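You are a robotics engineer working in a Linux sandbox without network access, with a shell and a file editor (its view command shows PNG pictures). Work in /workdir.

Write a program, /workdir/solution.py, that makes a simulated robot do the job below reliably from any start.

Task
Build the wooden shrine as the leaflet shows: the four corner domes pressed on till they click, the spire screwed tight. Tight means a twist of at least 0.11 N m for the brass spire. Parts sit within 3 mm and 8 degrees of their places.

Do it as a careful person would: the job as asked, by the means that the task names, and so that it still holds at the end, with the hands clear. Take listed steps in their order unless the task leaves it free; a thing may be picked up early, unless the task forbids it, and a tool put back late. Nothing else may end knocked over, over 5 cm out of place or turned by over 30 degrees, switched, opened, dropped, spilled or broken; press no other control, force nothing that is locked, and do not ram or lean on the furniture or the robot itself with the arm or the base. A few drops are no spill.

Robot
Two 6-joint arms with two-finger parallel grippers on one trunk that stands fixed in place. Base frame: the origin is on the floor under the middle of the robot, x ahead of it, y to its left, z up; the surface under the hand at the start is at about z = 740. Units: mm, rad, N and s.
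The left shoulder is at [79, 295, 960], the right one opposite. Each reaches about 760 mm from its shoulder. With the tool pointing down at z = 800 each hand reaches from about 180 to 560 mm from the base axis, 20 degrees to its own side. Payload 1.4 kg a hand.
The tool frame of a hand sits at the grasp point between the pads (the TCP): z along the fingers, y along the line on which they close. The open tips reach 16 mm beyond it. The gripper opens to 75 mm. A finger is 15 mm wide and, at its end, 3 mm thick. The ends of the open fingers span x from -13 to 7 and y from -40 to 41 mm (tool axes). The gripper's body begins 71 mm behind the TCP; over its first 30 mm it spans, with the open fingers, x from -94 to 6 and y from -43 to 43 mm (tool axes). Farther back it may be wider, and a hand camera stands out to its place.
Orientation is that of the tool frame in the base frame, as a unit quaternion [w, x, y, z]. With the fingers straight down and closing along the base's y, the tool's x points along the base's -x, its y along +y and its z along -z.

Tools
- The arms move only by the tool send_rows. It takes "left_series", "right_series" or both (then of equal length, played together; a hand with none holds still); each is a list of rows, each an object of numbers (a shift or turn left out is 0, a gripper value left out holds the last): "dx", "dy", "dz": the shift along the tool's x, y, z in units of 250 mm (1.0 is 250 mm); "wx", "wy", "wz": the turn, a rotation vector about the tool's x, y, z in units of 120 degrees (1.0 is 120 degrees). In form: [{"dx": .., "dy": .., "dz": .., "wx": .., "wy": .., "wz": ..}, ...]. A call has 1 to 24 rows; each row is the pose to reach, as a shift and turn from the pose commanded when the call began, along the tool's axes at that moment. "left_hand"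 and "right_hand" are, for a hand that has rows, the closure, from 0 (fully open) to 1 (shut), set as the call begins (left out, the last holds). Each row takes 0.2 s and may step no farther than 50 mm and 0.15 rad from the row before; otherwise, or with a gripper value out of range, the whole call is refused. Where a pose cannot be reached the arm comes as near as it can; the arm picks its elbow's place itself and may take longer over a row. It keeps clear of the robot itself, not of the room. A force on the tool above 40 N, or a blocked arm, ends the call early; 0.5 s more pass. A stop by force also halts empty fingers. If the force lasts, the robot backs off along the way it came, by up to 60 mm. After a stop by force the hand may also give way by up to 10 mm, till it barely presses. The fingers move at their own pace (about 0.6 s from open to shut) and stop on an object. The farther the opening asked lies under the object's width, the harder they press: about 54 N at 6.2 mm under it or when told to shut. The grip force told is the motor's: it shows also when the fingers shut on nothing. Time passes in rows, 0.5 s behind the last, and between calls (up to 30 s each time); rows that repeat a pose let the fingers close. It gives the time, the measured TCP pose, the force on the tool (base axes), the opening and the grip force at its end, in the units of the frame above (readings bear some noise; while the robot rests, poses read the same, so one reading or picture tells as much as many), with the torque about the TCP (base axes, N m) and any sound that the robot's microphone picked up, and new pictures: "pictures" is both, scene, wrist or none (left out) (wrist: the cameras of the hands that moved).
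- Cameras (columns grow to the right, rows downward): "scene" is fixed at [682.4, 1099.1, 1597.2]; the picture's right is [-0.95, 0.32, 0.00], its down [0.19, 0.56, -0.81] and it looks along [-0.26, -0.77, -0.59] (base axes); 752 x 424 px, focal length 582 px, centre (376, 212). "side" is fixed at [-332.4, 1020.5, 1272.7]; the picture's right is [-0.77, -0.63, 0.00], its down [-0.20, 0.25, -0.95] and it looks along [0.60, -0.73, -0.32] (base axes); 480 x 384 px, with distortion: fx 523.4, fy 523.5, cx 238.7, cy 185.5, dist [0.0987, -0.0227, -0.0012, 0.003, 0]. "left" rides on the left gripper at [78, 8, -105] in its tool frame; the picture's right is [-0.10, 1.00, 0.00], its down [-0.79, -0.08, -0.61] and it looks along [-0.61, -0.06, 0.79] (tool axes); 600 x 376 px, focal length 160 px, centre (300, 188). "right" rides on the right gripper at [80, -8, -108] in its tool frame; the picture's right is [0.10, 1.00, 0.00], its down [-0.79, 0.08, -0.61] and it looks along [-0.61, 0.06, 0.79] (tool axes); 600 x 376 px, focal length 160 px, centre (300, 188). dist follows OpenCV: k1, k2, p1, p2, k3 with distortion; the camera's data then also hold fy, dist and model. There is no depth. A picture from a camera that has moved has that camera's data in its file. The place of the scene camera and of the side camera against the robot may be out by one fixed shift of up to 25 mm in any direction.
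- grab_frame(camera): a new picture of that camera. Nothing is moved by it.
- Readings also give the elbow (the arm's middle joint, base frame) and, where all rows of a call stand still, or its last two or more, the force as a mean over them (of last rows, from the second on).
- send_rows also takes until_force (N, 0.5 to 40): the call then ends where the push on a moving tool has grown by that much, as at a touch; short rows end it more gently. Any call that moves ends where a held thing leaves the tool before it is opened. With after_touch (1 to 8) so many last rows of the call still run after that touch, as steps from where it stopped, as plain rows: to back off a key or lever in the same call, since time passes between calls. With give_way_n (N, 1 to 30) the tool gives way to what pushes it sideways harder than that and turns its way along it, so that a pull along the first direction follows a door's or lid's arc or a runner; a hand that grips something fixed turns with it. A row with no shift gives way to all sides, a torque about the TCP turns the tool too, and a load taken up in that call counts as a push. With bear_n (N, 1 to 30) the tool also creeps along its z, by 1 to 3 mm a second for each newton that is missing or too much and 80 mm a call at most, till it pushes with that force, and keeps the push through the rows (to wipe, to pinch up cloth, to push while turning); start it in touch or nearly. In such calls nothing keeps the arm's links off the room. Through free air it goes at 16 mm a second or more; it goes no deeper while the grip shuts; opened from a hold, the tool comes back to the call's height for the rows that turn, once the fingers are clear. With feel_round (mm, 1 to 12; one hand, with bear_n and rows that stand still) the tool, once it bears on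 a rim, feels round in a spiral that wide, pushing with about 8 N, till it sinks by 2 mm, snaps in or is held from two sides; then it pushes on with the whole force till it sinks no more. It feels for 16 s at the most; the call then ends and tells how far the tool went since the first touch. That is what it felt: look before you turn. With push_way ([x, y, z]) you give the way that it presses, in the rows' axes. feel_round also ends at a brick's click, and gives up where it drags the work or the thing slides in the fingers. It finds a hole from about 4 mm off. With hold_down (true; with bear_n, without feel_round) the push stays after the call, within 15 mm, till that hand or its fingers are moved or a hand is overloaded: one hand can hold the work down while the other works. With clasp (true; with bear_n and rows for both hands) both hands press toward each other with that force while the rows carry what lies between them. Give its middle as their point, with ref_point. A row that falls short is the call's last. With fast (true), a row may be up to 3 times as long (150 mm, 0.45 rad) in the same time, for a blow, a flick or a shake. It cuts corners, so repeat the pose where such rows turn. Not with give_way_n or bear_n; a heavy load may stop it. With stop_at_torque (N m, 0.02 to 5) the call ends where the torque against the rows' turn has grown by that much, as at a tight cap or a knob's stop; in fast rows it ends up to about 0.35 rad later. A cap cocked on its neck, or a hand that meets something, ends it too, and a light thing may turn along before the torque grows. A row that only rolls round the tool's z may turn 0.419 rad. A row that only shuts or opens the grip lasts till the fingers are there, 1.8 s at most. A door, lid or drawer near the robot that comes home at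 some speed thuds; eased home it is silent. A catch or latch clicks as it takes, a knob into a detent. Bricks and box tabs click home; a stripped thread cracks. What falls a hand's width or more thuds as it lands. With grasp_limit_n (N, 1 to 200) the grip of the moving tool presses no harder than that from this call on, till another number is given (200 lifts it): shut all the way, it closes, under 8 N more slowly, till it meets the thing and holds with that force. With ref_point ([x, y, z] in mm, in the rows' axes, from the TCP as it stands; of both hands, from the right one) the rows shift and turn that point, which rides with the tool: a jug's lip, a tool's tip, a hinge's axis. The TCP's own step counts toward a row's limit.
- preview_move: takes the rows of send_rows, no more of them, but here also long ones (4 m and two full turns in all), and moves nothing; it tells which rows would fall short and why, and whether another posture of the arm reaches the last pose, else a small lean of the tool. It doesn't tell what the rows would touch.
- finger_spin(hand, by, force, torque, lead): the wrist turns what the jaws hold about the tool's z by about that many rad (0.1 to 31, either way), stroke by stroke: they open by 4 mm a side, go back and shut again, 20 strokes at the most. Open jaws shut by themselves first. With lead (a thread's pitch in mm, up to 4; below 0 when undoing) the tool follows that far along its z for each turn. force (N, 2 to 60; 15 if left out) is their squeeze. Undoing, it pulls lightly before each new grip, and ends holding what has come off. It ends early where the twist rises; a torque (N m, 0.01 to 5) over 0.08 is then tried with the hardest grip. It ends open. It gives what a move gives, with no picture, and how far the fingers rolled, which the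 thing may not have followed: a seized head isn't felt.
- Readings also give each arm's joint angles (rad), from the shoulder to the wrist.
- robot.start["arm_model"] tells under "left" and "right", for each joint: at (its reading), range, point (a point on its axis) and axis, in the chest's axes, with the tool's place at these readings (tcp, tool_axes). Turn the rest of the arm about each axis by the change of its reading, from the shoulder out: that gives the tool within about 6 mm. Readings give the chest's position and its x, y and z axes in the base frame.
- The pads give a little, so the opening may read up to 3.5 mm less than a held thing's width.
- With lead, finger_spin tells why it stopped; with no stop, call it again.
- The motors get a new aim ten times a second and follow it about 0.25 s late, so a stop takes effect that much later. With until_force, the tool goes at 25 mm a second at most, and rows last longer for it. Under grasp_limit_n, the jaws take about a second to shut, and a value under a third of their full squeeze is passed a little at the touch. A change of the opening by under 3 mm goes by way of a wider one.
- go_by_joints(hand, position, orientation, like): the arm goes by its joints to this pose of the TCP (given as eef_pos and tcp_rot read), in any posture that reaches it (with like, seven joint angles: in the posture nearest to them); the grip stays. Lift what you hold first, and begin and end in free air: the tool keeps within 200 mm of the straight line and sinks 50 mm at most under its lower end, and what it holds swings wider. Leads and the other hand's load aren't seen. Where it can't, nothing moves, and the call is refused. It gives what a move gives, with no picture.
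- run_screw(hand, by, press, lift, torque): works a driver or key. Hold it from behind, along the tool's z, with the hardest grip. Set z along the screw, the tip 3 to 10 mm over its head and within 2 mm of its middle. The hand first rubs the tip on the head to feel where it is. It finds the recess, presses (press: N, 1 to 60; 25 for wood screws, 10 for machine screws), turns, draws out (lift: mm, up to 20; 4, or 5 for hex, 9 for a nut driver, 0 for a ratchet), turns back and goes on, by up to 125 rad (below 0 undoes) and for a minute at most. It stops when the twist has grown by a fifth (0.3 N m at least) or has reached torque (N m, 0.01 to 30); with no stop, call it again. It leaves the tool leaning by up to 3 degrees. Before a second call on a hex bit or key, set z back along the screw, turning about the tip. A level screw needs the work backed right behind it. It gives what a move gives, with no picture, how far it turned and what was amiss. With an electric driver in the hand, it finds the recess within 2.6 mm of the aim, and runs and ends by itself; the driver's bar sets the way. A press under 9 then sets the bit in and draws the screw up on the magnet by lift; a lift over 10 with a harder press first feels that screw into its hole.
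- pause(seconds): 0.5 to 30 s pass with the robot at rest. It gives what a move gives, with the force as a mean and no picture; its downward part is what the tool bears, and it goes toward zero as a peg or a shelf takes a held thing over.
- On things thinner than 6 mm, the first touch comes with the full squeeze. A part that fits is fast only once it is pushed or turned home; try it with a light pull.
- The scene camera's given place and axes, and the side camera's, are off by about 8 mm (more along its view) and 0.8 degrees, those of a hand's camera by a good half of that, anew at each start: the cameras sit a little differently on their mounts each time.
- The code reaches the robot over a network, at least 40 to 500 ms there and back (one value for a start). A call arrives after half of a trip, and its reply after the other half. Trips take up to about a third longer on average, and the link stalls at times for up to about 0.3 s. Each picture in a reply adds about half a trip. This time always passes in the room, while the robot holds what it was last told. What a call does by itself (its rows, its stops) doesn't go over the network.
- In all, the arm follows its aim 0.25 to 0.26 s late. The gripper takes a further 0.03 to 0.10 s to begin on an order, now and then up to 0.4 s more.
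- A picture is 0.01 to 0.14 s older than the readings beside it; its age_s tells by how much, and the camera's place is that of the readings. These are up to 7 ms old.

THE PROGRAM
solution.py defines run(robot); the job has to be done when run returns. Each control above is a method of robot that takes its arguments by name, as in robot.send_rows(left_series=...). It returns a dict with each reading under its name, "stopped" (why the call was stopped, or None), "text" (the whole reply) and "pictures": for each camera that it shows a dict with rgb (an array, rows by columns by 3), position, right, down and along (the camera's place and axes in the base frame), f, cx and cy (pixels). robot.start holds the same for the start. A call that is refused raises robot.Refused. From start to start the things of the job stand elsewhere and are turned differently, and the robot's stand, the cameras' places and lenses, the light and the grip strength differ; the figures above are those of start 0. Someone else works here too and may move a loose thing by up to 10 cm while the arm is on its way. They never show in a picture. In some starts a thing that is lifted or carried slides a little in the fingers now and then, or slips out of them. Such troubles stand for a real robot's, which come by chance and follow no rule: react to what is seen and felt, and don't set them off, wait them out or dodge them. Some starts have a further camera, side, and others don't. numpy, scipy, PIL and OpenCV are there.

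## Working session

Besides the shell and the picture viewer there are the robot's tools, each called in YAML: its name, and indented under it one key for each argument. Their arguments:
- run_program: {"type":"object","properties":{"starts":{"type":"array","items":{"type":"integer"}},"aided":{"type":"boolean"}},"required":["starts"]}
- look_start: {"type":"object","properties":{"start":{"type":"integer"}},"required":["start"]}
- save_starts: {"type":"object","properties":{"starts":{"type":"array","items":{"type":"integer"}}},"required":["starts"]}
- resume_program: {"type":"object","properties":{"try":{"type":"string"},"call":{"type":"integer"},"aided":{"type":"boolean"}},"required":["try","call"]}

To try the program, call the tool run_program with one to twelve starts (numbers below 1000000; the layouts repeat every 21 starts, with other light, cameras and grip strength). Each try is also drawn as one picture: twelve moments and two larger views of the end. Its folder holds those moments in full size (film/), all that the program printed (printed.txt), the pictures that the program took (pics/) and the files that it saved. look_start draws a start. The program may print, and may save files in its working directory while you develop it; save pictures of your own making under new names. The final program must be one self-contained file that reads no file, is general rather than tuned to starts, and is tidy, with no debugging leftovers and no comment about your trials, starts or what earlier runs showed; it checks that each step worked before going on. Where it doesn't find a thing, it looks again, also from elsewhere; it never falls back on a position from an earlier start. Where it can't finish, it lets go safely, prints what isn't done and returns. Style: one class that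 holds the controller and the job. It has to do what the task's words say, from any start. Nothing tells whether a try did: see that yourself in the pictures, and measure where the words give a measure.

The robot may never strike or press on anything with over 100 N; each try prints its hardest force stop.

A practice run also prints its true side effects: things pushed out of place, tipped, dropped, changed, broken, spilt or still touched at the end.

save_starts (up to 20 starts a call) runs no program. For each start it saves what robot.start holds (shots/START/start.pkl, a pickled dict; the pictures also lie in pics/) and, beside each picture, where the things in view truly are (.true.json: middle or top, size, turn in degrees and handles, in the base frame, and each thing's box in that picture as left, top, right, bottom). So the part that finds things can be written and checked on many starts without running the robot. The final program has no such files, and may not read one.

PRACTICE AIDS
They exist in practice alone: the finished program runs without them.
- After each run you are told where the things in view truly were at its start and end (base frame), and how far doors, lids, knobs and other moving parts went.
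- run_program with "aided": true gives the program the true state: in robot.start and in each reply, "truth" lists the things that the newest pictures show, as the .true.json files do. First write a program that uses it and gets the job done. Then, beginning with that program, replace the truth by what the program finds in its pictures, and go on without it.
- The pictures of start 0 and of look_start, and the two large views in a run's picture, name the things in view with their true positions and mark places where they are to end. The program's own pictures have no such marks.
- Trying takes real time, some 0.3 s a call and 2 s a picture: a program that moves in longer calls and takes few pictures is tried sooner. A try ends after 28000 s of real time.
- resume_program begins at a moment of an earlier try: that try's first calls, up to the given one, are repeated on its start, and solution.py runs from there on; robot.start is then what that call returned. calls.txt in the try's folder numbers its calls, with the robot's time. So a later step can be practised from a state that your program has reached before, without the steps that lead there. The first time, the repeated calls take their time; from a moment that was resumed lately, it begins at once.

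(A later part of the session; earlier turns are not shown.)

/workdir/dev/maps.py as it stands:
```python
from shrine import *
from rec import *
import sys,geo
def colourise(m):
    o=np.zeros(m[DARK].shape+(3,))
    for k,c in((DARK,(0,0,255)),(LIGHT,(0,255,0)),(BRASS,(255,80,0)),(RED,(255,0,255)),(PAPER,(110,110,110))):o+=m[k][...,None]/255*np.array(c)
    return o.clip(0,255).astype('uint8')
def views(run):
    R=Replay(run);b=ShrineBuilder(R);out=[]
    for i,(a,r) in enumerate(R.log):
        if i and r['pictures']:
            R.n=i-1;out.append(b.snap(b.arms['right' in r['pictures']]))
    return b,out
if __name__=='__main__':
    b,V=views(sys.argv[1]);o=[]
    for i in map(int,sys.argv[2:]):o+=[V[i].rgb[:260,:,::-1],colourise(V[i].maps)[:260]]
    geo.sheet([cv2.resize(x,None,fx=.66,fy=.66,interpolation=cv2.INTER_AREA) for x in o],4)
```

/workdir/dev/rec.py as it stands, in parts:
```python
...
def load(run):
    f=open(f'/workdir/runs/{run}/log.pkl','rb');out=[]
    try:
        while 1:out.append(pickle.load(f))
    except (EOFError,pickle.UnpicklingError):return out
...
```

```bash
cd /workdir; cat dev/src/c_vision.py dev/src/e_find.py
```

```text
# Pictures. A view holds a picture, its colour maps, the camera's pose and the bodies known to be in it.

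def project(view, spots):
    return spots[..., :2] / np.maximum(spots[..., 2:], 1) * view.focal + view.centre


def sight_lines(view, pixels):
    return unit(np.c_[(pixels - view.centre) / view.focal, np.ones(len(pixels))]) @ view.camera[:3, :3].T


def sample(image, pixels, mode=cv2.INTER_LINEAR):
    return cv2.remap(image, pixels.astype(np.float32), None, mode).astype(np.float32)


def colour_maps(rgb, ground):
    """How much each pixel looks like each material, given the colour of the bare table."""
    logs = np.log(cv2.GaussianBlur(rgb * (ground.mean() / ground).astype(np.float32), (0, 0), 0.7) + 5)
    red, yellow = logs[..., 0] - logs[..., 1], logs[..., 1] - logs[..., 2]
    hue = np.degrees(np.arctan2(yellow, red))
    coloured = np.maximum(ramp(red, 0.06, 0.18), ramp(yellow, 0.18, 0.4))
    cushion = ramp(red, 0.6, 0.9) * ramp(hue, 15, 5)
    maps = {DARK: coloured * ramp(hue, 56, 40) * (1 - cushion), LIGHT: coloured * ramp(hue, 26, 40) * ramp(hue, 74, 64),
            BRASS: coloured * ramp(hue, 58, 68), RED: cushion, PAPER: ramp(yellow, -0.03, -0.12) * (1 - coloured)}
    return {material: (255 * share).astype(np.uint8) for material, share in maps.items()}


def outline(view, body, place, skip=None):
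    """The edge samples of a body that show in a view, with their outward normals in the picture."""
    edges, relative = body.edges, inverse(view.camera) @ place
    spots = moved(relative, edges.point)
    pixels, sight = project(view, spots), unit(spots) @ relative[:3, :3]
    first, second = (sight * edges.first).sum(1), (sight * edges.second).sum(1)
    keep = np.where(edges.material == HOLE, first < -0.2, first * second < 0) & (spots[:, 2] > 20)
    keep &= (np.abs(pixels - view.centre) < view.centre - 5).all(1)
    spots, pixels, material = spots[keep], pixels[keep], edges.material[keep]
    hole, depth = material == HOLE, norm(spots)
    normals = np.cross(sight[keep], edges.run[keep])
    normals *= np.sign((normals * (edges.second[keep] + edges.first[keep] * ~hole[:, None])).sum(1))[:, None]
    normals = unit((normals @ relative[:3, :3].T)[:, :2])
    lengths = norm(project(view, spots + edges.run[keep] @ relative[:3, :3].T) - pixels)
    rays = sight_lines(view, np.concatenate([pixels + normals * offset for offset in (0.1, 1.5, -1.5)]))
    own = cast([(body, place)], view.camera[:3, 3], rays)
    other = cast([pair for index, pair in view.bodies.items() if index != skip], view.camera[:3, 3], rays)
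    behind = np.where(own[0] < other[0], own[1], other[1]).reshape(3, -1)[1]
    own, other = own[0].reshape(3, -1) - depth, other[0].reshape(3, -1) - depth
    keep = np.where(hole, own[0] > -2, (own[0] > 1) & (own[1] > 0)) & (other.min(0) > -6) & (other[0] > -1)
    alike = behind == material
    return Record(spot=spots[keep], pixel=pixels[keep], normal=normals[keep], material=material[keep],
                  alike=alike[keep], weight=(np.minimum(lengths, 3) * np.where(alike, 0.3, 1))[keep], relative=relative)


def likeness(view, edges, pixels):
    """For a row of pixels per edge sample, how much they look like that sample's material."""
    result = np.zeros(pixels.shape[:2], np.float32)
    for material in set(edges.material) - {HOLE}:
        result[edges.material == material] = sample(view.maps[material], pixels[edges.material == material]) / 255
    return result


def edge_hits(view, edges, reach):
    """Offsets and strengths of the brightness steps that lie across each edge sample."""
    offsets = np.arange(-np.ceil(reach) - 2.5, np.ceil(reach) + 2.6, 0.5)
    pixels = edges.pixel[:, None] + offsets[:, None] * edges.normal[:, None]
    along, image = edges.normal[:, None, ::-1] * [0.7, -0.7], view.rgb.astype(np.float32)
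    profile = sum(sample(image, pixels + side * along, cv2.INTER_CUBIC) for side in (-1, 0, 1)) / 3
    steps, hole = profile[:, 2:] - profile[:, :-2], (edges.material == HOLE)[:, None]
    steps = np.where(hole, np.maximum(steps.sum(2), 0) / 1.7, norm(steps))
    before, peak, after = steps[:, 3:-5], steps[:, 4:-4], steps[:, 5:-3]
    colour = likeness(view, edges, pixels)
    inside, outside = np.maximum(colour[:, :-10], colour[:, 2:-8]), colour[:, 9:-1]
    fitting = np.where(hole, 1, np.where(edges.alike[:, None], inside, ramp(inside - outside * 0.75, 0, 0.5)))
    strength = np.tanh(peak / (profile[:, 5:-5].mean(2) * 0.17 + 4)) ** 2 * fitting * (peak >= before) * (peak > after)
    shift = 0.25 * (before - after) / np.minimum(before - 2 * peak + after, -1e-6)
    return offsets[5:-5] + np.clip(shift, -0.25, 0.25), strength


def fit(views, body, start, spread, skip=None):
    """Moves a body from its expected pose, within a covariance, till its outline meets the pictures' edges.

    The score is the share of the outline that is met, the size its length in pixels. A seventh unknown
    takes up the little by which all edges show too far out or in.
    """
    prior = np.eye(7) / 0.25 ** 2
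    prior[:6, :6] = inverse(spread)
    state, reach = np.zeros(7), None
    while True:
        place = start @ pose(state[:3], state[3:6])
        seen = [(view, outline(view, body, place, skip)) for view in views]
        seen = [(view, edges) for view, edges in seen if len(edges.weight) > 3]
        if not seen:
            return Record(place=start, score=0, size=0)
        rows = []
        for view, edges in seen:
            push = np.c_[edges.normal, -(edges.normal * edges.spot[:, :2]).sum(1) / edges.spot[:, 2]]
            push = push * view.focal / edges.spot[:, 2:] @ edges.relative[:3, :3]
            rows.append(np.c_[push, np.cross(moved(inverse(edges.relative), edges.spot), push), np.ones(len(push))])
        rows, length = np.concatenate(rows), np.concatenate([edges.weight for _, edges in seen])
        if reach is None:
            reach = np.clip(2.5 * np.sqrt((rows[:, :6] @ spread * rows[:, :6]).sum(1).max()), 2.5, 20)
        offsets, strength = map(np.concatenate, zip(*[edge_hits(view, edges, reach) for view, edges in seen]))
        step, each = np.r_[np.zeros(6), state[6]], np.arange(len(rows))
        state[6] = 0
        for blur in np.geomspace(reach * 0.8, max(reach * 0.2, 0.8), 6):
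            match = strength / (1 + ((offsets - (rows @ step)[:, None]) / blur) ** 2) ** 2
            best = match.argmax(1)
            weighted = rows.T * match[each, best] * length / blur ** 2 * 2
            information = weighted @ rows
            step = np.linalg.solve(information + prior, weighted @ offsets[each, best] - prior @ state)
        state += step
        if reach <= 2.5:
            break
        reach = max(reach / 2.2, 2.5)
    met = (strength * np.exp(-(offsets - (rows @ step)[:, None]) ** 2)).max(1)
    information = information[:6, :6] - np.outer(information[6, :6], information[6, :6]) / (information + prior)[6, 6]
    return Record(place=start @ pose(state[:3], state[3:6]), change=state[:6], information=information,
                  score=met @ length / length.sum(), size=length.sum(), surprise=state @ prior @ state)


def sweep(views, body, place, reach, skip=None):
    """Slides a body over a grid and gives the pose at which its outline best parts its colour from the rest."""
    line = np.linspace(-reach, reach, 21)
    shifts = np.array(list(product(line, line, [0])))
    total, size = np.zeros(len(shifts)), 20
    for view in views:
        edges = outline(view, body, place, skip)
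        if len(edges.weight):
            pixels = project(view, edges.spot[:, None] + shifts @ view.camera[:3, :3])
            across = (edges.normal * (1 + 0.06 * reach * view.focal / edges.spot[:, 2:]))[:, None]
            weight = edges.weight * (edges.material != HOLE)
            total += weight @ (likeness(view, edges, pixels - across) - likeness(view, edges, pixels + across))
            size += weight.sum()
    return total.max() / size, pose(shifts[total.argmax()]) @ place


def spread_about(frame, shift, spin):
    """The covariance of a pose that is unsure by so many mm and degrees along the axes of a frame."""
    carry = adjoint(frame) * np.r_[np.broadcast_to(shift, 3), np.broadcast_to(spin, 3) * DEG]
    return carry @ carry.T


def level_spread(body, place, shift, spin):
    """The same about the body's middle, with the room's axes."""
    return spread_about(inverse(place) @ pose(moved(place, body.middle)), shift, spin)


def open_sight(view, height, skip=None):
    """A mask of the pixels through which a level plane is seen past all known bodies."""
    mask = np.full(view.rgb.shape[:2], 255, np.uint8)
    for index, (body, place) in view.bodies.items():
        relative = inverse(view.camera) @ place
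        for hull in body.hulls if index != skip else ():
            spots = moved(relative, hull)
            if spots[:, 2].max() > 20 and moved(place, hull)[:, 2].max() > height:
                ring = cv2.convexHull(np.clip(project(view, spots), -2e4, 2e4).round().astype(np.int32))
                cv2.fillConvexPoly(mask, ring, 0)
    return cv2.erode(mask, np.ones((5, 5), np.uint8))


def stains(views, materials, height, size, area, skip=None):
    """Places on a level plane where most views show a patch of these materials that no known body explains."""
    cell = size / 5
    grid = np.stack(np.meshgrid(*[np.arange(low, high, cell) for low, high in area.T], [height], indexing='ij'), -1)
    colour, weight = 0, 1e-3
    for view in views:
        spots = moved(inverse(view.camera), grid[:, :, 0])
        pixels = project(view, spots)
        share = sample(open_sight(view, height - 12, skip), pixels) / 255 * ramp(norm(spots), 650, 200)
        colour = colour + share * np.max([sample(view.maps[m], pixels) for m in materials], 0) / 255
        weight = weight + share
    colour = colour / (weight + 0.1)
    response = cv2.GaussianBlur(colour, (0, 0), 1.5) - cv2.GaussianBlur(colour, (0, 0), 6)
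    peaks = np.argwhere((response == cv2.dilate(response, np.ones((7, 7), np.uint8))) & (response > 0.12))
    return [grid[i, j, 0] for i, j in sorted(peaks, key=lambda peak: -response[tuple(peak)])]

    # Finding things.

    def floor(self, point):
        return TABLE + BOARD_HEIGHT * (self.board.local is None or self.beyond_board(point) < 0)

    def resting(self, sort, place):
        """The flat way of lying or standing that is nearest to a pose."""
        rest = max((rest @ about(Z, step * 15 * DEG) for rest in sort.rests
                    for step in range(0, ROUND, 1 if sort.symmetry == ROUND else 6 if sort.symmetry == 4 else 12)),
                   key=lambda rest: rest[2, :3] @ place[2, :3])
        middle = moved(place, sort.shape.middle)
        level = pose(middle, np.cross(place[:3, :3] @ rest[2, :3], Z)) @ pose(-middle) @ place
        return pose(Z * (self.floor(middle) - moved(level, sort.blocks)[..., 2].min())) @ level

    def on_edge(self, sort, place):
        beyond = self.beyond_board(moved(place, sort.shape.points))
        return beyond.min() < 1 and beyond.max() > -1

    def identify(self, views, sorts, point, reach, spreads, skip=None):
        """Tries all ways in which parts of these sorts can rest near a point, and gives the best fit."""
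        guesses = []
        for sort in sorts:
            for rest in sort.rests:
                upright = abs(rest[2, 2]) > 0.9
                period = 360 // max(sort.symmetry, 1 + (sort in TIERS)) if upright else 360
                yaws = range(-30, 31, 6) if sort in (BOARD, LEAFLET) else range(0, period, 15)
                trials = [(*sweep(views[:3], sort.shape, pose(point, Z * yaw * DEG) @ rest, reach, skip), sort)
                          for yaw in yaws]
                guesses += sorted(trials, key=lambda trial: -trial[0])[:6 if sort in (PLINTH, ROOF) else 2]
        best = Record(score=0, size=0)
        for _, place, sort in sorted(guesses, key=lambda guess: -guess[0])[:6]:
            for number, (shift, spin) in enumerate(spreads):
                found = fit(views, sort.shape, place, level_spread(sort.shape, place, shift, spin), skip)
                found.kind, found.loose = sort, number > 0
                found.score = (found.score - 0.06 * number) * found.size / (found.size + 15)
                best = max(best, found, key=lambda each: each.score)
        return best

    def views_of(self, point, views, skip=None):
        """The views that show a point clearly, the nearest first."""
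        good = []
        for view in views:
            offset = point - self.refresh(view).camera[:3, 3]
            pixel = project(view, offset @ view.camera[:3, :3])
            if (np.abs(pixel - view.centre) < view.centre - 12).all():
                bodies = [pair for index, pair in view.bodies.items() if index != skip]
                if cast(bodies, view.camera[:3, 3], unit(offset)[None])[0][0] > norm(offset) - 10:
                    good.append((norm(offset), view))
        return [view for _, view in sorted(good, key=lambda pair: pair[0])]

    def table_area(self):
        spots = moved(self.board.local, [(x, y, 0) for x, y in product(*TABLE_REACH.T)])[:, :2]
        return np.array([spots.min(0), spots.max(0)])

    def register(self, thing, found, views):
        """Takes a thing into the filter where it was found."""
        shift, tilt = (3, 5) if found.loose else (0.3, 0.15)
        self.assume(thing, None, found.place, level_spread(thing.kind.shape, found.place, (5, 5, shift), (tilt, tilt, 3)))
        for view in views:
            self.track(view, thing)

    def first_bearing(self):
        """Finds the plinth in one picture and calibrates both arms on it."""
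        area = np.array([[200, -650], [800, 550]])
        sightings = [(view, spot) for view in self.views for spot in stains([view], [DARK], TABLE + 40, 150, area)[:2]]
        best = Record(score=0.5, view=None)
        for view, spot in sorted(sightings, key=lambda pair: norm(pair[1] - pair[0].camera[:3, 3])):
            found = self.identify([view], [PLINTH], spot - 31 * Z, 45, [((8, 8, 12), (3, 3, 6))])
            if found.score > best.score and found.size > 500:
                best, best.view = found, view
            if best.score > 0.72:
                break
        if best.view is None:
            raise RuntimeError('the plinth was not found')
        level = self.resting(PLINTH, best.place)
        self.assume(self.plinth, None, level, level_spread(PLINTH.shape, level, (60, 60, 3), (1.5, 1.5, 10)))
        self.track(best.view, self.plinth, best.place)
        for view in self.views_of(self.middle(self.plinth), self.views, self.plinth.index):
            self.track(view, self.plinth)

    def find_big(self, thing, points, reach, spreads, enough):
        best = Record(score=enough, place=None)
        for point in points:
            views = self.views_of(point + 25 * Z, self.views, thing.index)[:5]
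            found = self.identify(views, [thing.kind], point, reach, spreads, thing.index)
            if found.score > best.score:
                best, best.views = found, views
            if best.score > enough + 0.25:
                break
        if best.place is None:
            raise RuntimeError(f'the {thing.kind.name} was not found')
        return best

    def find_board(self):
        area = np.array([[250, -650], [750, 500]])
        spots = stains([self.refresh(view) for view in self.views], [LIGHT], TABLE + 22, 130, area)[:3]
        found = self.find_big(self.board, [spot - 22 * Z for spot in spots], 70, [((6, 6, 5), (1.5, 1.5, 3))], 0.3)
        middle = moved(found.place, BOARD.shape.middle)
        found.place = pose((*middle[:2], TABLE), twist(found.place)[3:] * Z) @ BOARD.rests[0]
        for part, step in zip(self.parts, STEPS):
            if step[4]:
                self.assume(part, self.board, pose(step[4]), spread_about(np.eye(4), 0.5, 1.5))
        self.register(self.board, found, found.views)

    def find_slab(self, thing, materials, height):
        spots = stains([self.refresh(view) for view in self.views], materials, TABLE + height, 140, self.table_area(),
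                       thing.index)[:3]
        points = [np.r_[spot[:2], self.floor(spot)] for spot in spots]
        found = self.find_big(thing, points, 40, [((6, 6, 0.5), (0.3, 0.3, 6)), ((6, 6, 4), (3, 3, 6))], 0.45)
        if not self.on_edge(thing.kind, found.place):
            found.place, found.loose = self.resting(thing.kind, found.place), False
        self.register(thing, found, found.views)

    def find_leaflet(self):
        points = moved(self.board.local, [(290, -40, 0), (290, 60, 0), (290, -140, 0)])
        found = self.find_big(self.leaflet, points, 70, [((8, 8, 1), (0.5, 1, 3))], 0.1)
        self.assume(self.leaflet, None, found.place, np.eye(6))
```

```bash
cd /workdir; cat dev/src/d_core.py; cat dev/t1.py dev/rec.py dev/build.py; cat solution.py | tail -40
```

```text
# What the filter holds for an arm: each link's misplacement, the joints' sag and play, and the camera's mount.
LINK_ERRORS, SAG, BACKLASH, PLAY, MOUNT = slice(0, 36), slice(36, 42), slice(42, 48), slice(48, 54), slice(54, 60)
PLAY_SPREAD = np.array([0.12, 0.035, 0.035, 0.05, 0.05, 0.05]) * DEG
ARM_SPREAD = np.concatenate(
    [np.r_[10, 4, 4, DEG, DEG, DEG]]
    + [np.r_[1.2, 1.2, 1.2, (0.25 + axis * offset) * DEG] for axis, offset in zip(AXES[1:], (1, 1, 3, 3, 3))]
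    + [np.array([0.01, 0.05, 0.05, 0.5, 0.8, 0.8]) * DEG, np.full(6, 0.08 * DEG), PLAY_SPREAD,
       np.r_[4, 4, 9, np.full(3, 0.45 * DEG)]])
ROW_KEYS, ROW_UNITS = ('dx', 'dy', 'dz', 'wx', 'wy', 'wz'), np.repeat([250, 120 * DEG], 3)
TUCKED = np.array([0, -0.15, -0.05, -0.15, 0, 0])
STANDOFF = pose(-50 * Z)


class ShrineBuilder:
    """The controller and the job. A step that goes wrong raises RuntimeError and is taken up again."""

    def __init__(self, robot):
        self.robot = robot
        self.things = []
        self.views = []
        self.sounds = []
        self.arms = [self.new_arm('left', 1, 0), self.new_arm('right', -1, len(ARM_SPREAD))]
        self.plinth, self.board, self.leaflet = (self.new_thing(sort) for sort in (PLINTH, BOARD, LEAFLET))
        self.parts = [self.new_thing(step[0]) for step in STEPS]
        self.roof = next(part for part in self.parts if part.kind is ROOF)
        self.steps = [Record(kind=sort, base=self.roof if base is ROOF else self.plinth, goal=goal, depth=depth,
                             part=None, done=False) for sort, base, goal, depth, _ in STEPS]
        self.covariance = np.diag(np.r_[ARM_SPREAD, ARM_SPREAD, np.ones(6 * len(self.things))] ** 2)
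        self.unknown_height = 190
        self.read(robot.start)
        for arm in self.arms:
            picture = robot.start['pictures'][arm.name]
            axes = np.transpose([picture[key] for key in ('right', 'down', 'along')])
            arm.aim = arm.reading
            arm.mount = inverse(arm.reading) @ pose(picture['position'], Rotation.from_matrix(axes).as_rotvec())

    @staticmethod
    def new_arm(name, side, index):
        return Record(name=name, side=side, index=index, shoulder=pose((60, 300 * side, 960)), held=None,
                      errors=np.zeros(len(ARM_SPREAD)), settled=np.zeros(6), ground=None)

    def new_thing(self, sort):
        thing = Record(index=2 * len(ARM_SPREAD) + 6 * len(self.things), kind=sort, parent=None, local=None,
                       faced=sort not in TIERS)
        self.things.append(thing)
        return thing

    # Where things are.

    def chain(self, arm, angles):
        """The true pose of the tool at these joint readings, and how it hangs on the filter's state."""
        torques = gravity_torques(angles)
        leaning = np.tanh(torques / 0.05)
        angles = angles + arm.errors[SAG] * torques + arm.errors[BACKLASH] * leaning + arm.errors[PLAY]
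        errors = arm.errors[LINK_ERRORS].reshape(6, 6)
        frame, links = arm.shoulder, []
        for link, joint in zip(pose(LINKS + errors[:, :3], errors[:, 3:]), pose(spin=AXES * angles[:, None])):
            links.append(adjoint(frame @ link))
            frame = frame @ link @ joint
        joints = np.transpose([link[:, 3:] @ axis for link, axis in zip(links, AXES)])
        slopes = np.zeros((6, len(self.covariance)))
        slopes[:, arm.index:arm.index + PLAY.stop] = np.hstack(links + [joints * torques, joints * leaning, joints])
        return frame @ FLANGE, slopes

    def tool(self, arm):
        return self.chain(arm, arm.angles)[0]

    def camera(self, arm, angles):
        place, slopes = self.chain(arm, angles)
        place = place @ arm.mount @ pose(*arm.errors[MOUNT].reshape(2, 3))
        slopes[:, arm.index:][:, MOUNT] = adjoint(place)
        return place, slopes

    def locate(self, thing):
        if thing is None:
            return np.eye(4), np.zeros((6, len(self.covariance)))
        if thing in self.arms:
            return self.chain(thing, thing.angles)
        place, slopes = self.locate(thing.parent)
        place = place @ thing.local
        slopes[:, thing.index:thing.index + 6] = adjoint(place)
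        return place, slopes

    def place(self, thing):
        return self.locate(thing)[0]

    def middle(self, thing):
        return moved(self.place(thing), thing.kind.shape.middle)

    def known(self):
        return [thing for thing in self.things if thing.local is not None]

    def assume(self, thing, parent, local, spread):
        """Starts the estimate of a thing afresh, as a pose on a hand, on another thing or in the room."""
        own = slice(thing.index, thing.index + 6)
        thing.parent, thing.local = parent, local
        self.covariance[own] = self.covariance[:, own] = 0
        self.covariance[own, own] = spread

    def doubt(self, thing, spread):
        own = slice(thing.index, thing.index + 6)
        self.covariance[own, own] += spread

    def leeway(self, thing):
        """The ways in which a thing may have moved unseen: by sliding in the fingers, or by a nudge."""
        if thing.parent in self.arms:
            return spread_about(inverse(thing.local) @ pose(PAD), (4, 0.5, 4), (1.5, 6, 1.5))
        if thing in (self.plinth, self.board, self.roof):
            return level_spread(thing.kind.shape, self.place(thing), (5, 5, 0.5), (0.4, 0.4, 2.5))
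        return spread_about(np.eye(4), 3.5, 5)

    def settle(self, arm, angles):
        """The joints' play is forgotten as the arm moves."""
        keep = np.exp(-norm(angles - arm.settled) / np.array([0.03, 0.15, 0.15, 0.15, 0.15, 0.15]))
        own = np.arange(arm.index + PLAY.start, arm.index + PLAY.stop)
        arm.settled = angles
        arm.errors[PLAY] *= keep
        self.covariance[own] *= keep[:, None]
        self.covariance[:, own] *= keep
        self.covariance[own, own] += (1 - keep ** 2) * PLAY_SPREAD ** 2

    def refresh(self, view):
        """Brings a view's camera pose and bodies up to what is known now."""
        self.settle(view.arm, view.angles)
        view.camera = self.camera(view.arm, view.angles)[0]
        view.bodies = {thing.index: (thing.kind.shape, self.place(thing)) for thing in self.known()}
        view.bodies[view.arm.index] = (view.hand, self.chain(view.arm, view.angles)[0])
        return view

    def track(self, view, thing, guess=None):
        """Fits a thing in a view and feeds the filter. Gives the fit's score, or None if too little of it shows."""
        self.refresh(view)
        body = thing.kind.shape
        place, slopes = self.locate(thing)
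        slopes = adjoint(inverse(place)) @ (slopes - self.camera(view.arm, view.angles)[1])
        distance = norm(moved(place, body.middle) - view.camera[:3, 3])
        spread = slopes @ self.covariance @ slopes.T + spread_about(pose(body.middle), distance / 900, 0.12)
        start = place if guess is None else guess
        found = fit([view], body, start, spread, thing.index)
        if found.size < 25:
            return None
        if found.score < 0.6 or found.surprise > 20:
            leeway = self.leeway(thing)
            other = fit([view], body, start, spread + leeway, thing.index)
            if other.score > max(0.5, found.score + (0.12 if found.surprise < 30 else -0.02)) and other.size > 25:
                self.doubt(thing, leeway)
                found, spread = other, spread + leeway
        if found.score > 0.4:
            change = twist(inverse(place) @ found.place)
            left = inverse(inverse(spread) + found.information) + np.diag(np.repeat([1, 1e-5], 3)) * (0.04 * norm(change)) ** 2
            gain = self.covariance @ slopes.T @ inverse(spread)
            self.covariance -= gain @ (spread - left) @ gain.T
            self.covariance = (self.covariance + self.covariance.T) / 2
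            change = gain @ change
            for arm in self.arms:
                arm.errors += change[arm.index:arm.index + len(ARM_SPREAD)]
            for each in self.known():
                each.local = each.local @ pose(*change[each.index:each.index + 6].reshape(2, 3))
        return found.score

    # Looking.

    def snap(self, arm):
        picture = self.send(arm, [arm.aim], pictures='wrist')['pictures'][arm.name]
        view = self.refresh(Record(arm=arm, angles=arm.angles, rgb=np.asarray(picture['rgb']), focal=picture['f'],
                                   centre=np.array([picture['cx'], picture['cy']]) - 0.5,
                                   hand=solid(PALM[:2] + fingers(arm.opening - 2) + fingers(arm.opening + 4))))
        pixels = np.mgrid[4:view.rgb.shape[1]:12, 4:view.rgb.shape[0]:12].reshape(2, -1).T
        rays, eye = sight_lines(view, pixels), view.camera[:3, 3]
        spots = eye + rays * (eye[2] - TABLE) / np.maximum(-rays[:, 2:], 1e-3)
        bare = np.isinf(cast(view.bodies.values(), eye, rays)[0]) & self.on_table(spots)
        if bare.sum() > 60 or arm.ground is None:
            colours = cv2.blur(view.rgb, (5, 5))[pixels[bare, 1], pixels[bare, 0]] + 1.0
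            arm.ground = np.median(colours / colours[:, 1:2], 0)
        view.maps = colour_maps(view.rgb, arm.ground)
        return view

    def look(self, arm, *things):
        """Takes a picture, updates the big things and the given ones, and gives the scores of the latter."""
        view = self.snap(arm)
        scores = {}
        for thing in (self.plinth, self.board, self.roof, *things):
            if thing.local is not None and thing.index not in scores:
                self.doubt(thing, self.leeway(thing) * 0.02 ** 2)
                if thing in things or norm(self.middle(thing) - view.camera[:3, 3]) < 520:
                    scores[thing.index] = self.track(view, thing)
        self.views = self.views[-30:] + [self.refresh(view)]
        return [scores[thing.index] for thing in things]

    def on_table(self, spots, margin=0):
        if self.board.local is None:
            return (np.abs(spots[..., :2] - [500, -50]) < [250, 480]).all(-1)
        spots = moved(inverse(self.board.local), spots)[..., :2]
        return ((spots > TABLE_REACH[0] + margin) & (spots < TABLE_REACH[1] - margin)).all(-1)

    def beyond_board(self, spots):
        return (np.abs(moved(inverse(self.board.local), spots)[..., :2]) - BOARD_HALF).max(-1)

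    # Moving.

    def read(self, reply):
        for arm in self.arms:
            spin = Rotation.from_quat(np.roll(reply[arm.name + '_tcp_rot'], -1)).as_rotvec()
            arm.reading = pose(reply[arm.name + '_eef_pos'], spin)
            arm.angles = joint_angles(inverse(arm.shoulder) @ arm.reading)
            arm.opening = reply[arm.name + '_opening']
            arm.torque = np.array(reply[arm.name + '_torque'])
        self.sounds += [line for line in reply['text'].splitlines() if line.startswith('heard')]

    def send(self, arm, aims, opening=None, **options):
        """Sends the arm through poses given as it reads them."""
        if opening is not None:
            options[arm.name + '_hand'] = float(np.clip(1 - opening / 75, 0, 1))
        for start in range(0, len(aims), 24):
            chunk = aims[start:start + 24]
            rows = [dict(zip(ROW_KEYS, (twist(inverse(arm.aim) @ aim) / ROW_UNITS).tolist())) for aim in chunk]
            try:
                reply = self.robot.send_rows(**{arm.name + '_series': rows}, **options)
            except self.robot.Refused as refusal:
                raise RuntimeError(f'a move was refused: {refusal}') from refusal
            self.read(reply)
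            arm.aim = arm.reading if reply['stopped'] else chunk[-1]
            if reply['stopped']:
                raise RuntimeError(reply['stopped'])
        return reply

    def grip(self, arm, opening, force=200):
        self.send(arm, [arm.aim] * 2, opening, grasp_limit_n=force)

    def glide(self, arm, aim, pace=12):
        """Takes the aim along a straight line, by so many mm a row."""
        way = twist(inverse(arm.aim) @ aim)
        count = int(max(norm(way[:3]) / pace, norm(way[3:]) / 0.1)) + 1
        shares = np.arange(1, count + 1)[:, None] / count
        self.send(arm, arm.aim @ pose(way[:3] * shares, way[3:] * shares))

    def readings_for(self, arm, tool):
        """The pose that the arm reads when its tool truly is at the given one."""
        reading = arm.shoulder @ link_frames(self.angles_for(arm, tool))[-1]
        for _ in range(3):
            reading = reading @ inverse(self.chain(arm, joint_angles(inverse(arm.shoulder) @ reading))[0]) @ tool
        return reading

    def steer(self, arm, tool, point=PAD, within=0.7, tries=4):
        """Goes straight to a pose and corrects till a point that rides on the tool is where it should be."""
        wanted = self.readings_for(arm, tool)
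        if norm(wanted[:3, 3] - arm.reading[:3, 3]) > 6:
            self.glide(arm, wanted)
        for _ in range(tries):
            miss = twist(pose(-point) @ inverse(arm.reading) @ wanted @ pose(point))
            if norm(arm.reading[:3, :3] @ miss[:3] * [1, 1, 0.6]) < within and norm(miss[3:]) < within * DEG:
                break
            self.glide(arm, arm.aim @ pose(point + 0.85 * miss[:3], 0.7 * miss[3:]) @ pose(-point))

    @staticmethod
    def rough_model(arm):
        """The shoulder's true pose and the offsets of the joints, which is all that planning needs."""
        errors = arm.errors[LINK_ERRORS].reshape(6, 6)
        return arm.shoulder @ pose(errors[0, :3], errors[0, 3:]), np.r_[0, (errors[1:, 3:] * AXES[1:]).sum(1)]

    def angles_for(self, arm, tools):
        shoulder, offsets = self.rough_model(arm)
        return joint_angles(inverse(shoulder) @ tools) - offsets

    def arm_blocks(self, arm, angles, opening):
        """The blocks that the arm and its load fill, for each of some postures."""
        shoulder, offsets = self.rough_model(arm)
        frames = [shoulder @ frame for frame in link_frames(angles + offsets)]
        jaws = corners(fingers(0))
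        apart = np.multiply.outer(np.broadcast_to(opening, len(angles)), Y / 2)
        blocks = [moved(frames[2], FOREARM), moved(frames[3], WRIST), moved(frames[6], corners(PALM)),
                  moved(frames[6] @ pose(apart), jaws[:2]), moved(frames[6] @ pose(-apart), jaws[2:])]
        if arm.held:
            blocks.append(moved(frames[6] @ arm.held.local, arm.held.kind.blocks))
        return np.concatenate(blocks, 1)

    def obstacles(self, *skipped):
        blocks = [BENCH] + [moved(self.place(thing), thing.kind.blocks) for thing in self.known()
                            if thing not in skipped and thing.parent not in self.arms]
        if self.board.local is not None:
            blocks.append(moved(self.board.local, ROOM))
        else:
            blocks.append(corners(box(GROUND, 0, 2000, 900, 50, 0, -610) + box(GROUND, 0, 1030, 100, 900, 760)))
        if self.unknown_height:
            blocks.append(corners(box(GROUND, 0, TABLE + self.unknown_height, 400, 900, 600)))
        return np.concatenate(blocks)

    def route(self, arm, goal, opening):
        """Postures that lead to the goal with room to spare, by way of raised or drawn-in ones if need be."""
        other = self.arms[arm is self.arms[0]]
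        blocks = np.concatenate([self.obstacles(), self.arm_blocks(other, other.angles[None], other.opening)[0]])
        ends = np.array([arm.angles, goal])
        bodies = self.arm_blocks(arm, ends, opening)
        room = gaps(bodies, blocks, 40)
        checked = {}

        def free(a, b):
            key = a.tobytes() + b.tobytes()
            if key not in checked:
                path = self.arm_blocks(arm, np.linspace(a, b, int(np.abs(b - a).max() / 0.03) + 2), opening)
                away = [norm(path - body).max((1, 2)) for body in bodies]
                need = np.min([gap - 0.3 * abs(gap) - 1 + 0.12 * way for gap, way in zip(room, away)], 0)
                checked[key] = (gaps(path, blocks, 25) >= np.minimum(need, 22)).all()
            return checked[key]

        def stops(angles):
            tucked = np.r_[angles[0], TUCKED[1:5], angles[5]]
            raised = joint_angles(pose(np.outer([30, 70, 120, 180], Z)) @ link_frames(angles)[-1])
            options = [angles, *raised[joint_room(raised) > 0.05]]
            return options + [start + (tucked - start) * share for start in options[::2] for share in (0.2, 0.5, 1, 1.3)]

        paths = [np.array([ends[0], a, b, ends[1]]) for a in stops(ends[0]) for b in stops(ends[1])]
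        for path in sorted(paths, key=lambda path: norm(np.diff(path, axis=0) * [2, 2, 2, 1, 1, 1]).sum()):
            if joint_room(path[1:]).min() > 0 and free(*path[:2]) and free(*path[2:]) and free(*path[1:3]):
                return path
        raise RuntimeError('no free way for the arm')

    def swing(self, arm, goal, opening=None):
        path = self.route(arm, goal, max(arm.opening, opening or 0))
        if norm(arm.aim[:3, 3] - arm.reading[:3, 3]) > 25:
            arm.aim = arm.reading
        path[0] = joint_angles(inverse(arm.shoulder) @ arm.aim)
        aims = []
        for a, b in zip(path, path[1:]):
            tools = link_frames(np.linspace(a, b, 9))[-1]
            ways = np.array([twist(inverse(here) @ there) for here, there in zip(tools, tools[1:])])
            count = int(8 * max(norm(ways[:, :3]).max() / 30, norm(ways[:, 3:]).max() / 0.095)) + 1
            shares = np.arange(1, count + 1) / count
            shares -= np.sin(2 * np.pi * shares) * 0.07
            aims.extend(arm.shoulder @ link_frames(a + np.outer(shares, b - a))[-1])
        self.send(arm, aims, opening)

    def park(self, arm):
        rest = TUCKED + [0.3 * arm.side, 0, 0, 0, 0, 0]
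        if norm(arm.angles - rest) > 0.1:
            self.swing(arm, rest)

    def travel(self, arm, tool, opening=None):
        self.park(self.arms[arm is self.arms[0]])
        self.swing(arm, joint_angles(inverse(arm.shoulder) @ self.readings_for(arm, tool)), opening)

    def face(self, point, distance, way, thing=None):
        """Brings a free hand's camera to where it sees a point, as nearly from the given way as it can."""
        sight = np.array([-0.17, 0, 0.985])
        yaws, leans, reaches = np.array(list(product(range(-180, 180, 15), range(-10, 80, 10), (1, 1.2, 1.5, 2)))).T
        turns = pose(point, np.outer(yaws * DEG, Z)) @ about(Y, -leans * DEG) @ DOWN
        bodies = [(each.kind.shape, self.place(each)) for each in self.known() if each is not thing]
        back = -turns[:, :3, :3] @ sight
        hidden = sum(np.isfinite(cast(bodies, point + shift, back)[0]) for shift in 10 * np.array([X, Y, -X, -Y]))
        options = []
        for arm in self.arms:
            tools = turns @ pose(-arm.mount[:3, 3] - np.outer(reaches * distance, sight))
            angles = self.angles_for(arm, tools)
            costs = 3 * norm(back - unit(way)) + 3 * reaches + 0.7 * hidden + 0.25 * norm(angles - arm.angles)
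            best = [i for i in np.argsort(costs) if joint_room(angles[i]) > 0.1 and not arm.held][:120]
            if best:
                clear = gaps(self.arm_blocks(arm, angles[best], 75), self.obstacles(), 30) > 20
                options += [(costs[i], arm, tools[i]) for i in np.array(best)[clear][:1]]
        if not options:
            raise RuntimeError('no place to look from')
        _, arm, tool = min(options, key=lambda option: option[0])
        self.travel(arm, tool, 75)
        return arm
import os;os.environ['OPENBLAS_NUM_THREADS']='1'
from maps import *
import glob
np.set_printoptions(precision=1,suppress=True,linewidth=170)
def overlay(b,view,things=None,sc=1.3,crop=(0,0,600,270)):
    b.refresh(view);im=cv2.resize((255*(view.rgb/255.)**.75).astype('uint8')[...,::-1],None,fx=sc,fy=sc,interpolation=cv2.INTER_CUBIC)
    for t in things or b.known():
        for u,v in outline(view,t.kind.shape,b.place(t),t.index).pixel:cv2.circle(im,(int(((u+.5)*sc-.5)*16),int(((v+.5)*sc-.5)*16)),8,(0,255,0),-1,cv2.LINE_AA,4)
    l,t,r,bb=[max(0,int(c*sc)) for c in crop];return im[t:bb,l:r]
def desc(b,t):
    T=b.place(t);return f"{t.kind.name} {b.middle(t)} y{np.degrees(np.arctan2(T[1,0],T[0,0]))-90:.1f} t{np.degrees(np.arccos(min(1,T[2,2]))):.1f}"
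if __name__=='__main__':
  o=[]
  for s in sys.argv[1:]:
    run=glob.glob(f'../runs/01[67]_start{s}')[0].split('/')[-1]
    b,V=views(run);b.views=V;t=time.time();ts=[]
    tr={x['name']:x for a,r in b.robot.log for x in r['truth']}
    orig=b.identify
    def ident(*a,**k):
        f=orig(*a,**k);ts.append(f'{a[1][0].name[:2]}{f.score:.2f}');return f
    b.identify=ident
    try:
        b.first_bearing();b.find_board();b.find_slab(b.plinth,[DARK],43);b.find_slab(b.roof,[LIGHT,DARK],21);b.find_leaflet()
    except RuntimeError as e:print(e)
    print(s,round(time.time()-t),*ts)
    for th,n in((b.plinth,'shrine plinth'),(b.roof,'shrine roof'),(b.parts[1],'fretted back screen')):
        if th.local is not None:print('   ',desc(b,th),tr[n]['centre'],tr[n]['yaw'])
    o+=[overlay(b,V[i]) for i in((2,9) if len(sys.argv)>2 else range(0,12,2))]
  geo.sheet(o,2)
import pickle,cv2,numpy as np,time
class Recorder:
    def __init__(s,robot):
        s.r=robot;s.start=robot.start;s.Refused=robot.Refused;s.f=open('log.pkl','wb');s.n=0;s.put({},robot.start);s.last=robot.start
    def put(s,a,r):
        r=dict(r);r['pictures']={k:{**p,'rgb':cv2.imencode('.png',np.asarray(p['rgb']),[cv2.IMWRITE_PNG_COMPRESSION,1])[1]} for k,p in (r.get('pictures') or {}).items()}
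        pickle.dump((a,r),s.f);s.f.flush()
    def send_rows(s,**a):
        s.n+=1;s.last=r=s.r.send_rows(**a);s.put(a,r);return r
    def grab_frame(s,**a):
        s.n+=1;r=s.r.grab_frame(**a);s.put(a,r);return r
def load(run):
    f=open(f'/workdir/runs/{run}/log.pkl','rb');out=[]
    try:
        while 1:out.append(pickle.load(f))
    except (EOFError,pickle.UnpicklingError):return out
def dec(r):
    r=dict(r);r['pictures']={k:{**p,'rgb':cv2.imdecode(p['rgb'],1)} for k,p in r['pictures'].items()};return r
class Replay:
    class Refused(Exception):pass
    def __init__(s,run):s.log=load(run);s.n=0;s.start=s.last=dec(s.log[0][1])
    def send_rows(s,**a):
        s.n+=1
        if s.n>=len(s.log):raise SystemExit('log ends')
        b,r=s.log[s.n]
        if set(a)!=set(b):raise SystemExit(f'diverged at {s.n} {set(a)} {set(b)}')
        s.last=dec(r);return s.last
    grab_frame=send_rows
import glob,sys
src=''.join(open(f).read() for f in sorted(glob.glob('/workdir/dev/src/*.py')))
open('/workdir/dev/shrine.py','w').write(src)
if len(sys.argv)>1:open('/workdir/solution.py','w').write(src)
import os;os.environ['OPENBLAS_NUM_THREADS']='1'
import sys; sys.path.insert(0,'/workdir/dev')
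from shrine import *
from rec import *
def run(robot):
    b=ShrineBuilder(Recorder(robot));t=time.time()
    for k,(y,x) in enumerate([(-460,320),(-460,580),(-270,580),(-270,320),(-80,320),(-80,520),(20,520),(20,320),(190,320),(190,600),(380,600),(380,320)]):
        try:
            arm=b.face(np.array([x,y,TABLE]),340,np.array([-.15 if x<400 else -.5,.25*(-1)**k,1]))
            b.snap(arm);print(arm.name,arm.reading[:3,3].round(),arm.angles.round(1),file=open('out.txt','a'))
        except RuntimeError as e:print(k,e)
    print(round(t)%10000,round(time.time()-t),round(time.process_time()))
```

```bash
cd /workdir/dev; cat maps.py; grep -n "def sheet" -A14 geo.py; cat ../lst2.py; python3 ../lst2.py 2>/dev/null | head -60; python3 -c "
from rec import *
l=load('017_start11');print(l[3][1].keys());print(l[3][1]['text']);print(l[0][1]['truth'])"
```

```text
from shrine import *
from rec import *
import sys,geo
def colourise(m):
    o=np.zeros(m[DARK].shape+(3,))
    for k,c in((DARK,(0,0,255)),(LIGHT,(0,255,0)),(BRASS,(255,80,0)),(RED,(255,0,255)),(PAPER,(110,110,110))):o+=m[k][...,None]/255*np.array(c)
    return o.clip(0,255).astype('uint8')
def views(run):
    R=Replay(run);b=ShrineBuilder(R);out=[]
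    for i,(a,r) in enumerate(R.log):
        if i and r['pictures']:
            R.n=i-1;out.append(b.snap(b.arms['right' in r['pictures']]))
    return b,out
if __name__=='__main__':
    b,V=views(sys.argv[1]);o=[]
    for i in map(int,sys.argv[2:]):o+=[V[i].rgb[:260,:,::-1],colourise(V[i].maps)[:260]]
    geo.sheet([cv2.resize(x,None,fx=.66,fy=.66,interpolation=cv2.INTER_AREA) for x in o],4)
86:def sheet(outs,cols,path='/workdir/v/a.png'):
87-    H=max(o.shape[0] for o in outs);W=max(o.shape[1] for o in outs)
88-    outs=[np.pad(o,((0,H-o.shape[0]),(0,W-o.shape[1]),(0,0))) for o in outs]
89-    while len(outs)%cols:outs.append(outs[0]*0)
90-    cv2.imwrite(path,np.vstack([np.hstack(outs[i:i+cols]) for i in range(0,len(outs),cols)]))
import json,glob,sys,pickle
ab={'brass arch crest':'crest','fretted back screen':'screen','large tower tier':'L','middle tower tier':'M','small tower tier':'S','red shrine seat':'seat','shrine plinth':'PL','shrine roof':'roof','small shrine lamp':'lamp'}
for s in range(21):
    seen={}
    for f in glob.glob(f'shots/{s}/pics/*.true.json'):
        d=json.load(open(f))
        for t in d['things']:
            t=dict(t);t.pop('box',None)
            seen[json.dumps(t)]=t
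    st=pickle.load(open(f'shots/{s}/start.pkl','rb'))
    o=[]
    for t in sorted(seen.values(),key=lambda t:t['name']):
        if t['name'] in('shrine pillar','side railing','brass arch crest'): continue
        c=t['centre']
        o.append(f"{ab.get(t['name'],t['name'])}({c[0]:.0f},{c[1]:.0f},{t['foot_top_z'][0]:.0f} y{t['yaw']:.0f}"+(f" t{t['tilt']}" if t['tilt'] else '')+")")
    print(s,' '.join(o), 'cam',st['pictures']['scene']['position'].round(), list(st['pictures']), st['pictures']['left']['f'])
dict_keys(['stopped', 'text', 'clock', 'left_eef_pos', 'left_tcp_rot', 'left_contact_force', 'left_mean force', 'left_torque', 'left_opening', 'left_gripper_force', 'left_joint angles', 'left_elbow', 'right_eef_pos', 'right_tcp_rot', 'right_contact_force', 'right_mean force', 'right_torque', 'right_opening', 'right_gripper_force', 'right_joint angles', 'right_elbow', "right joints allow a turn about the tool's z of", 'chest position', 'chest axes', 'truth', 'pictures'])
clock: 9.1
left_eef_pos: [299.1, 373.9, 1086.9]
left_tcp_rot: [0.171, -0.146, 0.974, 0.028]
left_contact_force: [0.7, -0.3, 0.4]
left_mean force: [0.81, -0.33, -0.04]
left_torque: [0.01, -0.06, 0.05]
left_opening: 75.1
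left_gripper_force: 0.1
left_joint angles: [-0.295, -0.147, 0.0, 1.522, 1.421, 1.578, 0.002]
left_elbow: [42.1, 295.1, 1221.0]
right_eef_pos: [322.6, -439.8, 968.7]
right_tcp_rot: [0.07, 0.604, 0.792, -0.051]
right_contact_force: [0.1, -0.6, -0.1]
right_mean force: [0.57, -0.74, 0.8]
right_torque: [-0.01, 0.03, 0.03]
right_opening: 75.1
right_gripper_force: 0.1
right_joint angles: [-0.525, 0.099, 0.0, 1.749, 1.169, 1.689, 0.77]
right_elbow: [99.9, -323.0, 1222.9]
right joints allow a turn about the tool's z of: [1.222, -2.967]
chest position: [0.1, -0.0, 960.0]
chest axes: [[1.0, 0.0, 0.0], [0.0, 1.0, 0.0], [0.0, 0.0, 1.0]]
[{'name': 'shrine plinth', 'centre': [500.0, -93.0, 766.0], 'size': [174.0, 178.0, 34.0], 'yaw': -179.0, 'tilt': 0, 'foot_top_z': [749.0, 783.0]}, {'name': 'red shrine seat', 'centre': [364.0, -40.0, 762.0], 'size': [50.0, 40.0, 26.0], 'yaw': 6.0, 'tilt': 0, 'foot_top_z': [749.0, 775.0]}, {'name': 'fretted back screen', 'centre': [495.0, -360.0, 808.0], 'size': [90.0, 6.0, 112.0], 'yaw': -90.0, 'tilt': 0, 'foot_top_z': [752.0, 864.0]}, {'name': 'side railing', 'centre': [420.0, -251.0, 776.0], 'size': [66.0, 6.0, 48.0], 'yaw': -90.0, 'tilt': 0, 'foot_top_z': [752.0, 800.0]}, {'name': 'small shrine lamp', 'centre': [327.0, -414.0, 767.0], 'size': [21.0, 21.0, 37.0], 'yaw': -56.0, 'tilt': 0, 'foot_top_z': [749.0, 786.0]}, {'name': 'side railing', 'centre': [420.0, -359.0, 776.0], 'size': [66.0, 6.0, 48.0], 'yaw': -90.0, 'tilt': 0, 'foot_top_z': [752.0, 800.0]}, {'name': 'small shrine lamp', 'centre': [364.0, -144.0, 767.0], 'size': [21.0, 21.0, 37.0], 'yaw': -10.0, 'tilt': 0, 'foot_top_z': [749.0, 786.0]}, {'name': 'shrine pillar', 'centre': [575.0, -277.0, 827.0], 'size': [22.0, 22.0, 149.0], 'yaw': -90.0, 'tilt': 0, 'foot_top_z': [753.0, 902.0]}, {'name':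 'shrine pillar', 'centre': [575.0, -329.0, 827.0], 'size': [22.0, 22.0, 149.0], 'yaw': -90.0, 'tilt': 0, 'foot_top_z': [753.0, 902.0]}, {'name': 'shrine pillar', 'centre': [575.0, -381.0, 827.0], 'size': [22.0, 22.0, 149.0], 'yaw': -90.0, 'tilt': 0, 'foot_top_z': [753.0, 902.0]}, {'name': 'shrine pillar', 'centre': [575.0, -433.0, 827.0], 'size': [22.0, 22.0, 149.0], 'yaw': -90.0, 'tilt': 0, 'foot_top_z': [753.0, 902.0]}, {'name': 'shrine roof', 'centre': [520.0, 145.0, 791.0], 'size': [156.0, 134.0, 84.0], 'yaw': -90.0, 'tilt': 0, 'foot_top_z': [749.0, 833.0]}, {'name': 'large tower tier', 'centre': [631.0, 337.0, 755.0], 'size': [80.0, 57.0, 20.0], 'yaw': 90.0, 'tilt': 11, 'foot_top_z': [740.0, 770.0]}, {'name': 'middle tower tier', 'centre': [451.0, 308.0, 759.0], 'size': [64.0, 46.0, 20.0], 'yaw': -127.0, 'tilt': 0, 'foot_top_z': [749.0, 769.0]}, {'name': 'small tower tier', 'centre': [356.0, 261.0, 759.0], 'size': [48.0, 35.0, 20.0], 'yaw': -145.0, 'tilt': 0, 'foot_top_z': [749.0, 769.0]}, {'name': 'brass arch crest', 'centre': [495.0, -235.0, 772.0], 'size': [58.0, 5.0, 35.0], 'yaw': -90.0, 'tilt': 0, 'foot_top_z': [754.0, 789.0]}]
```

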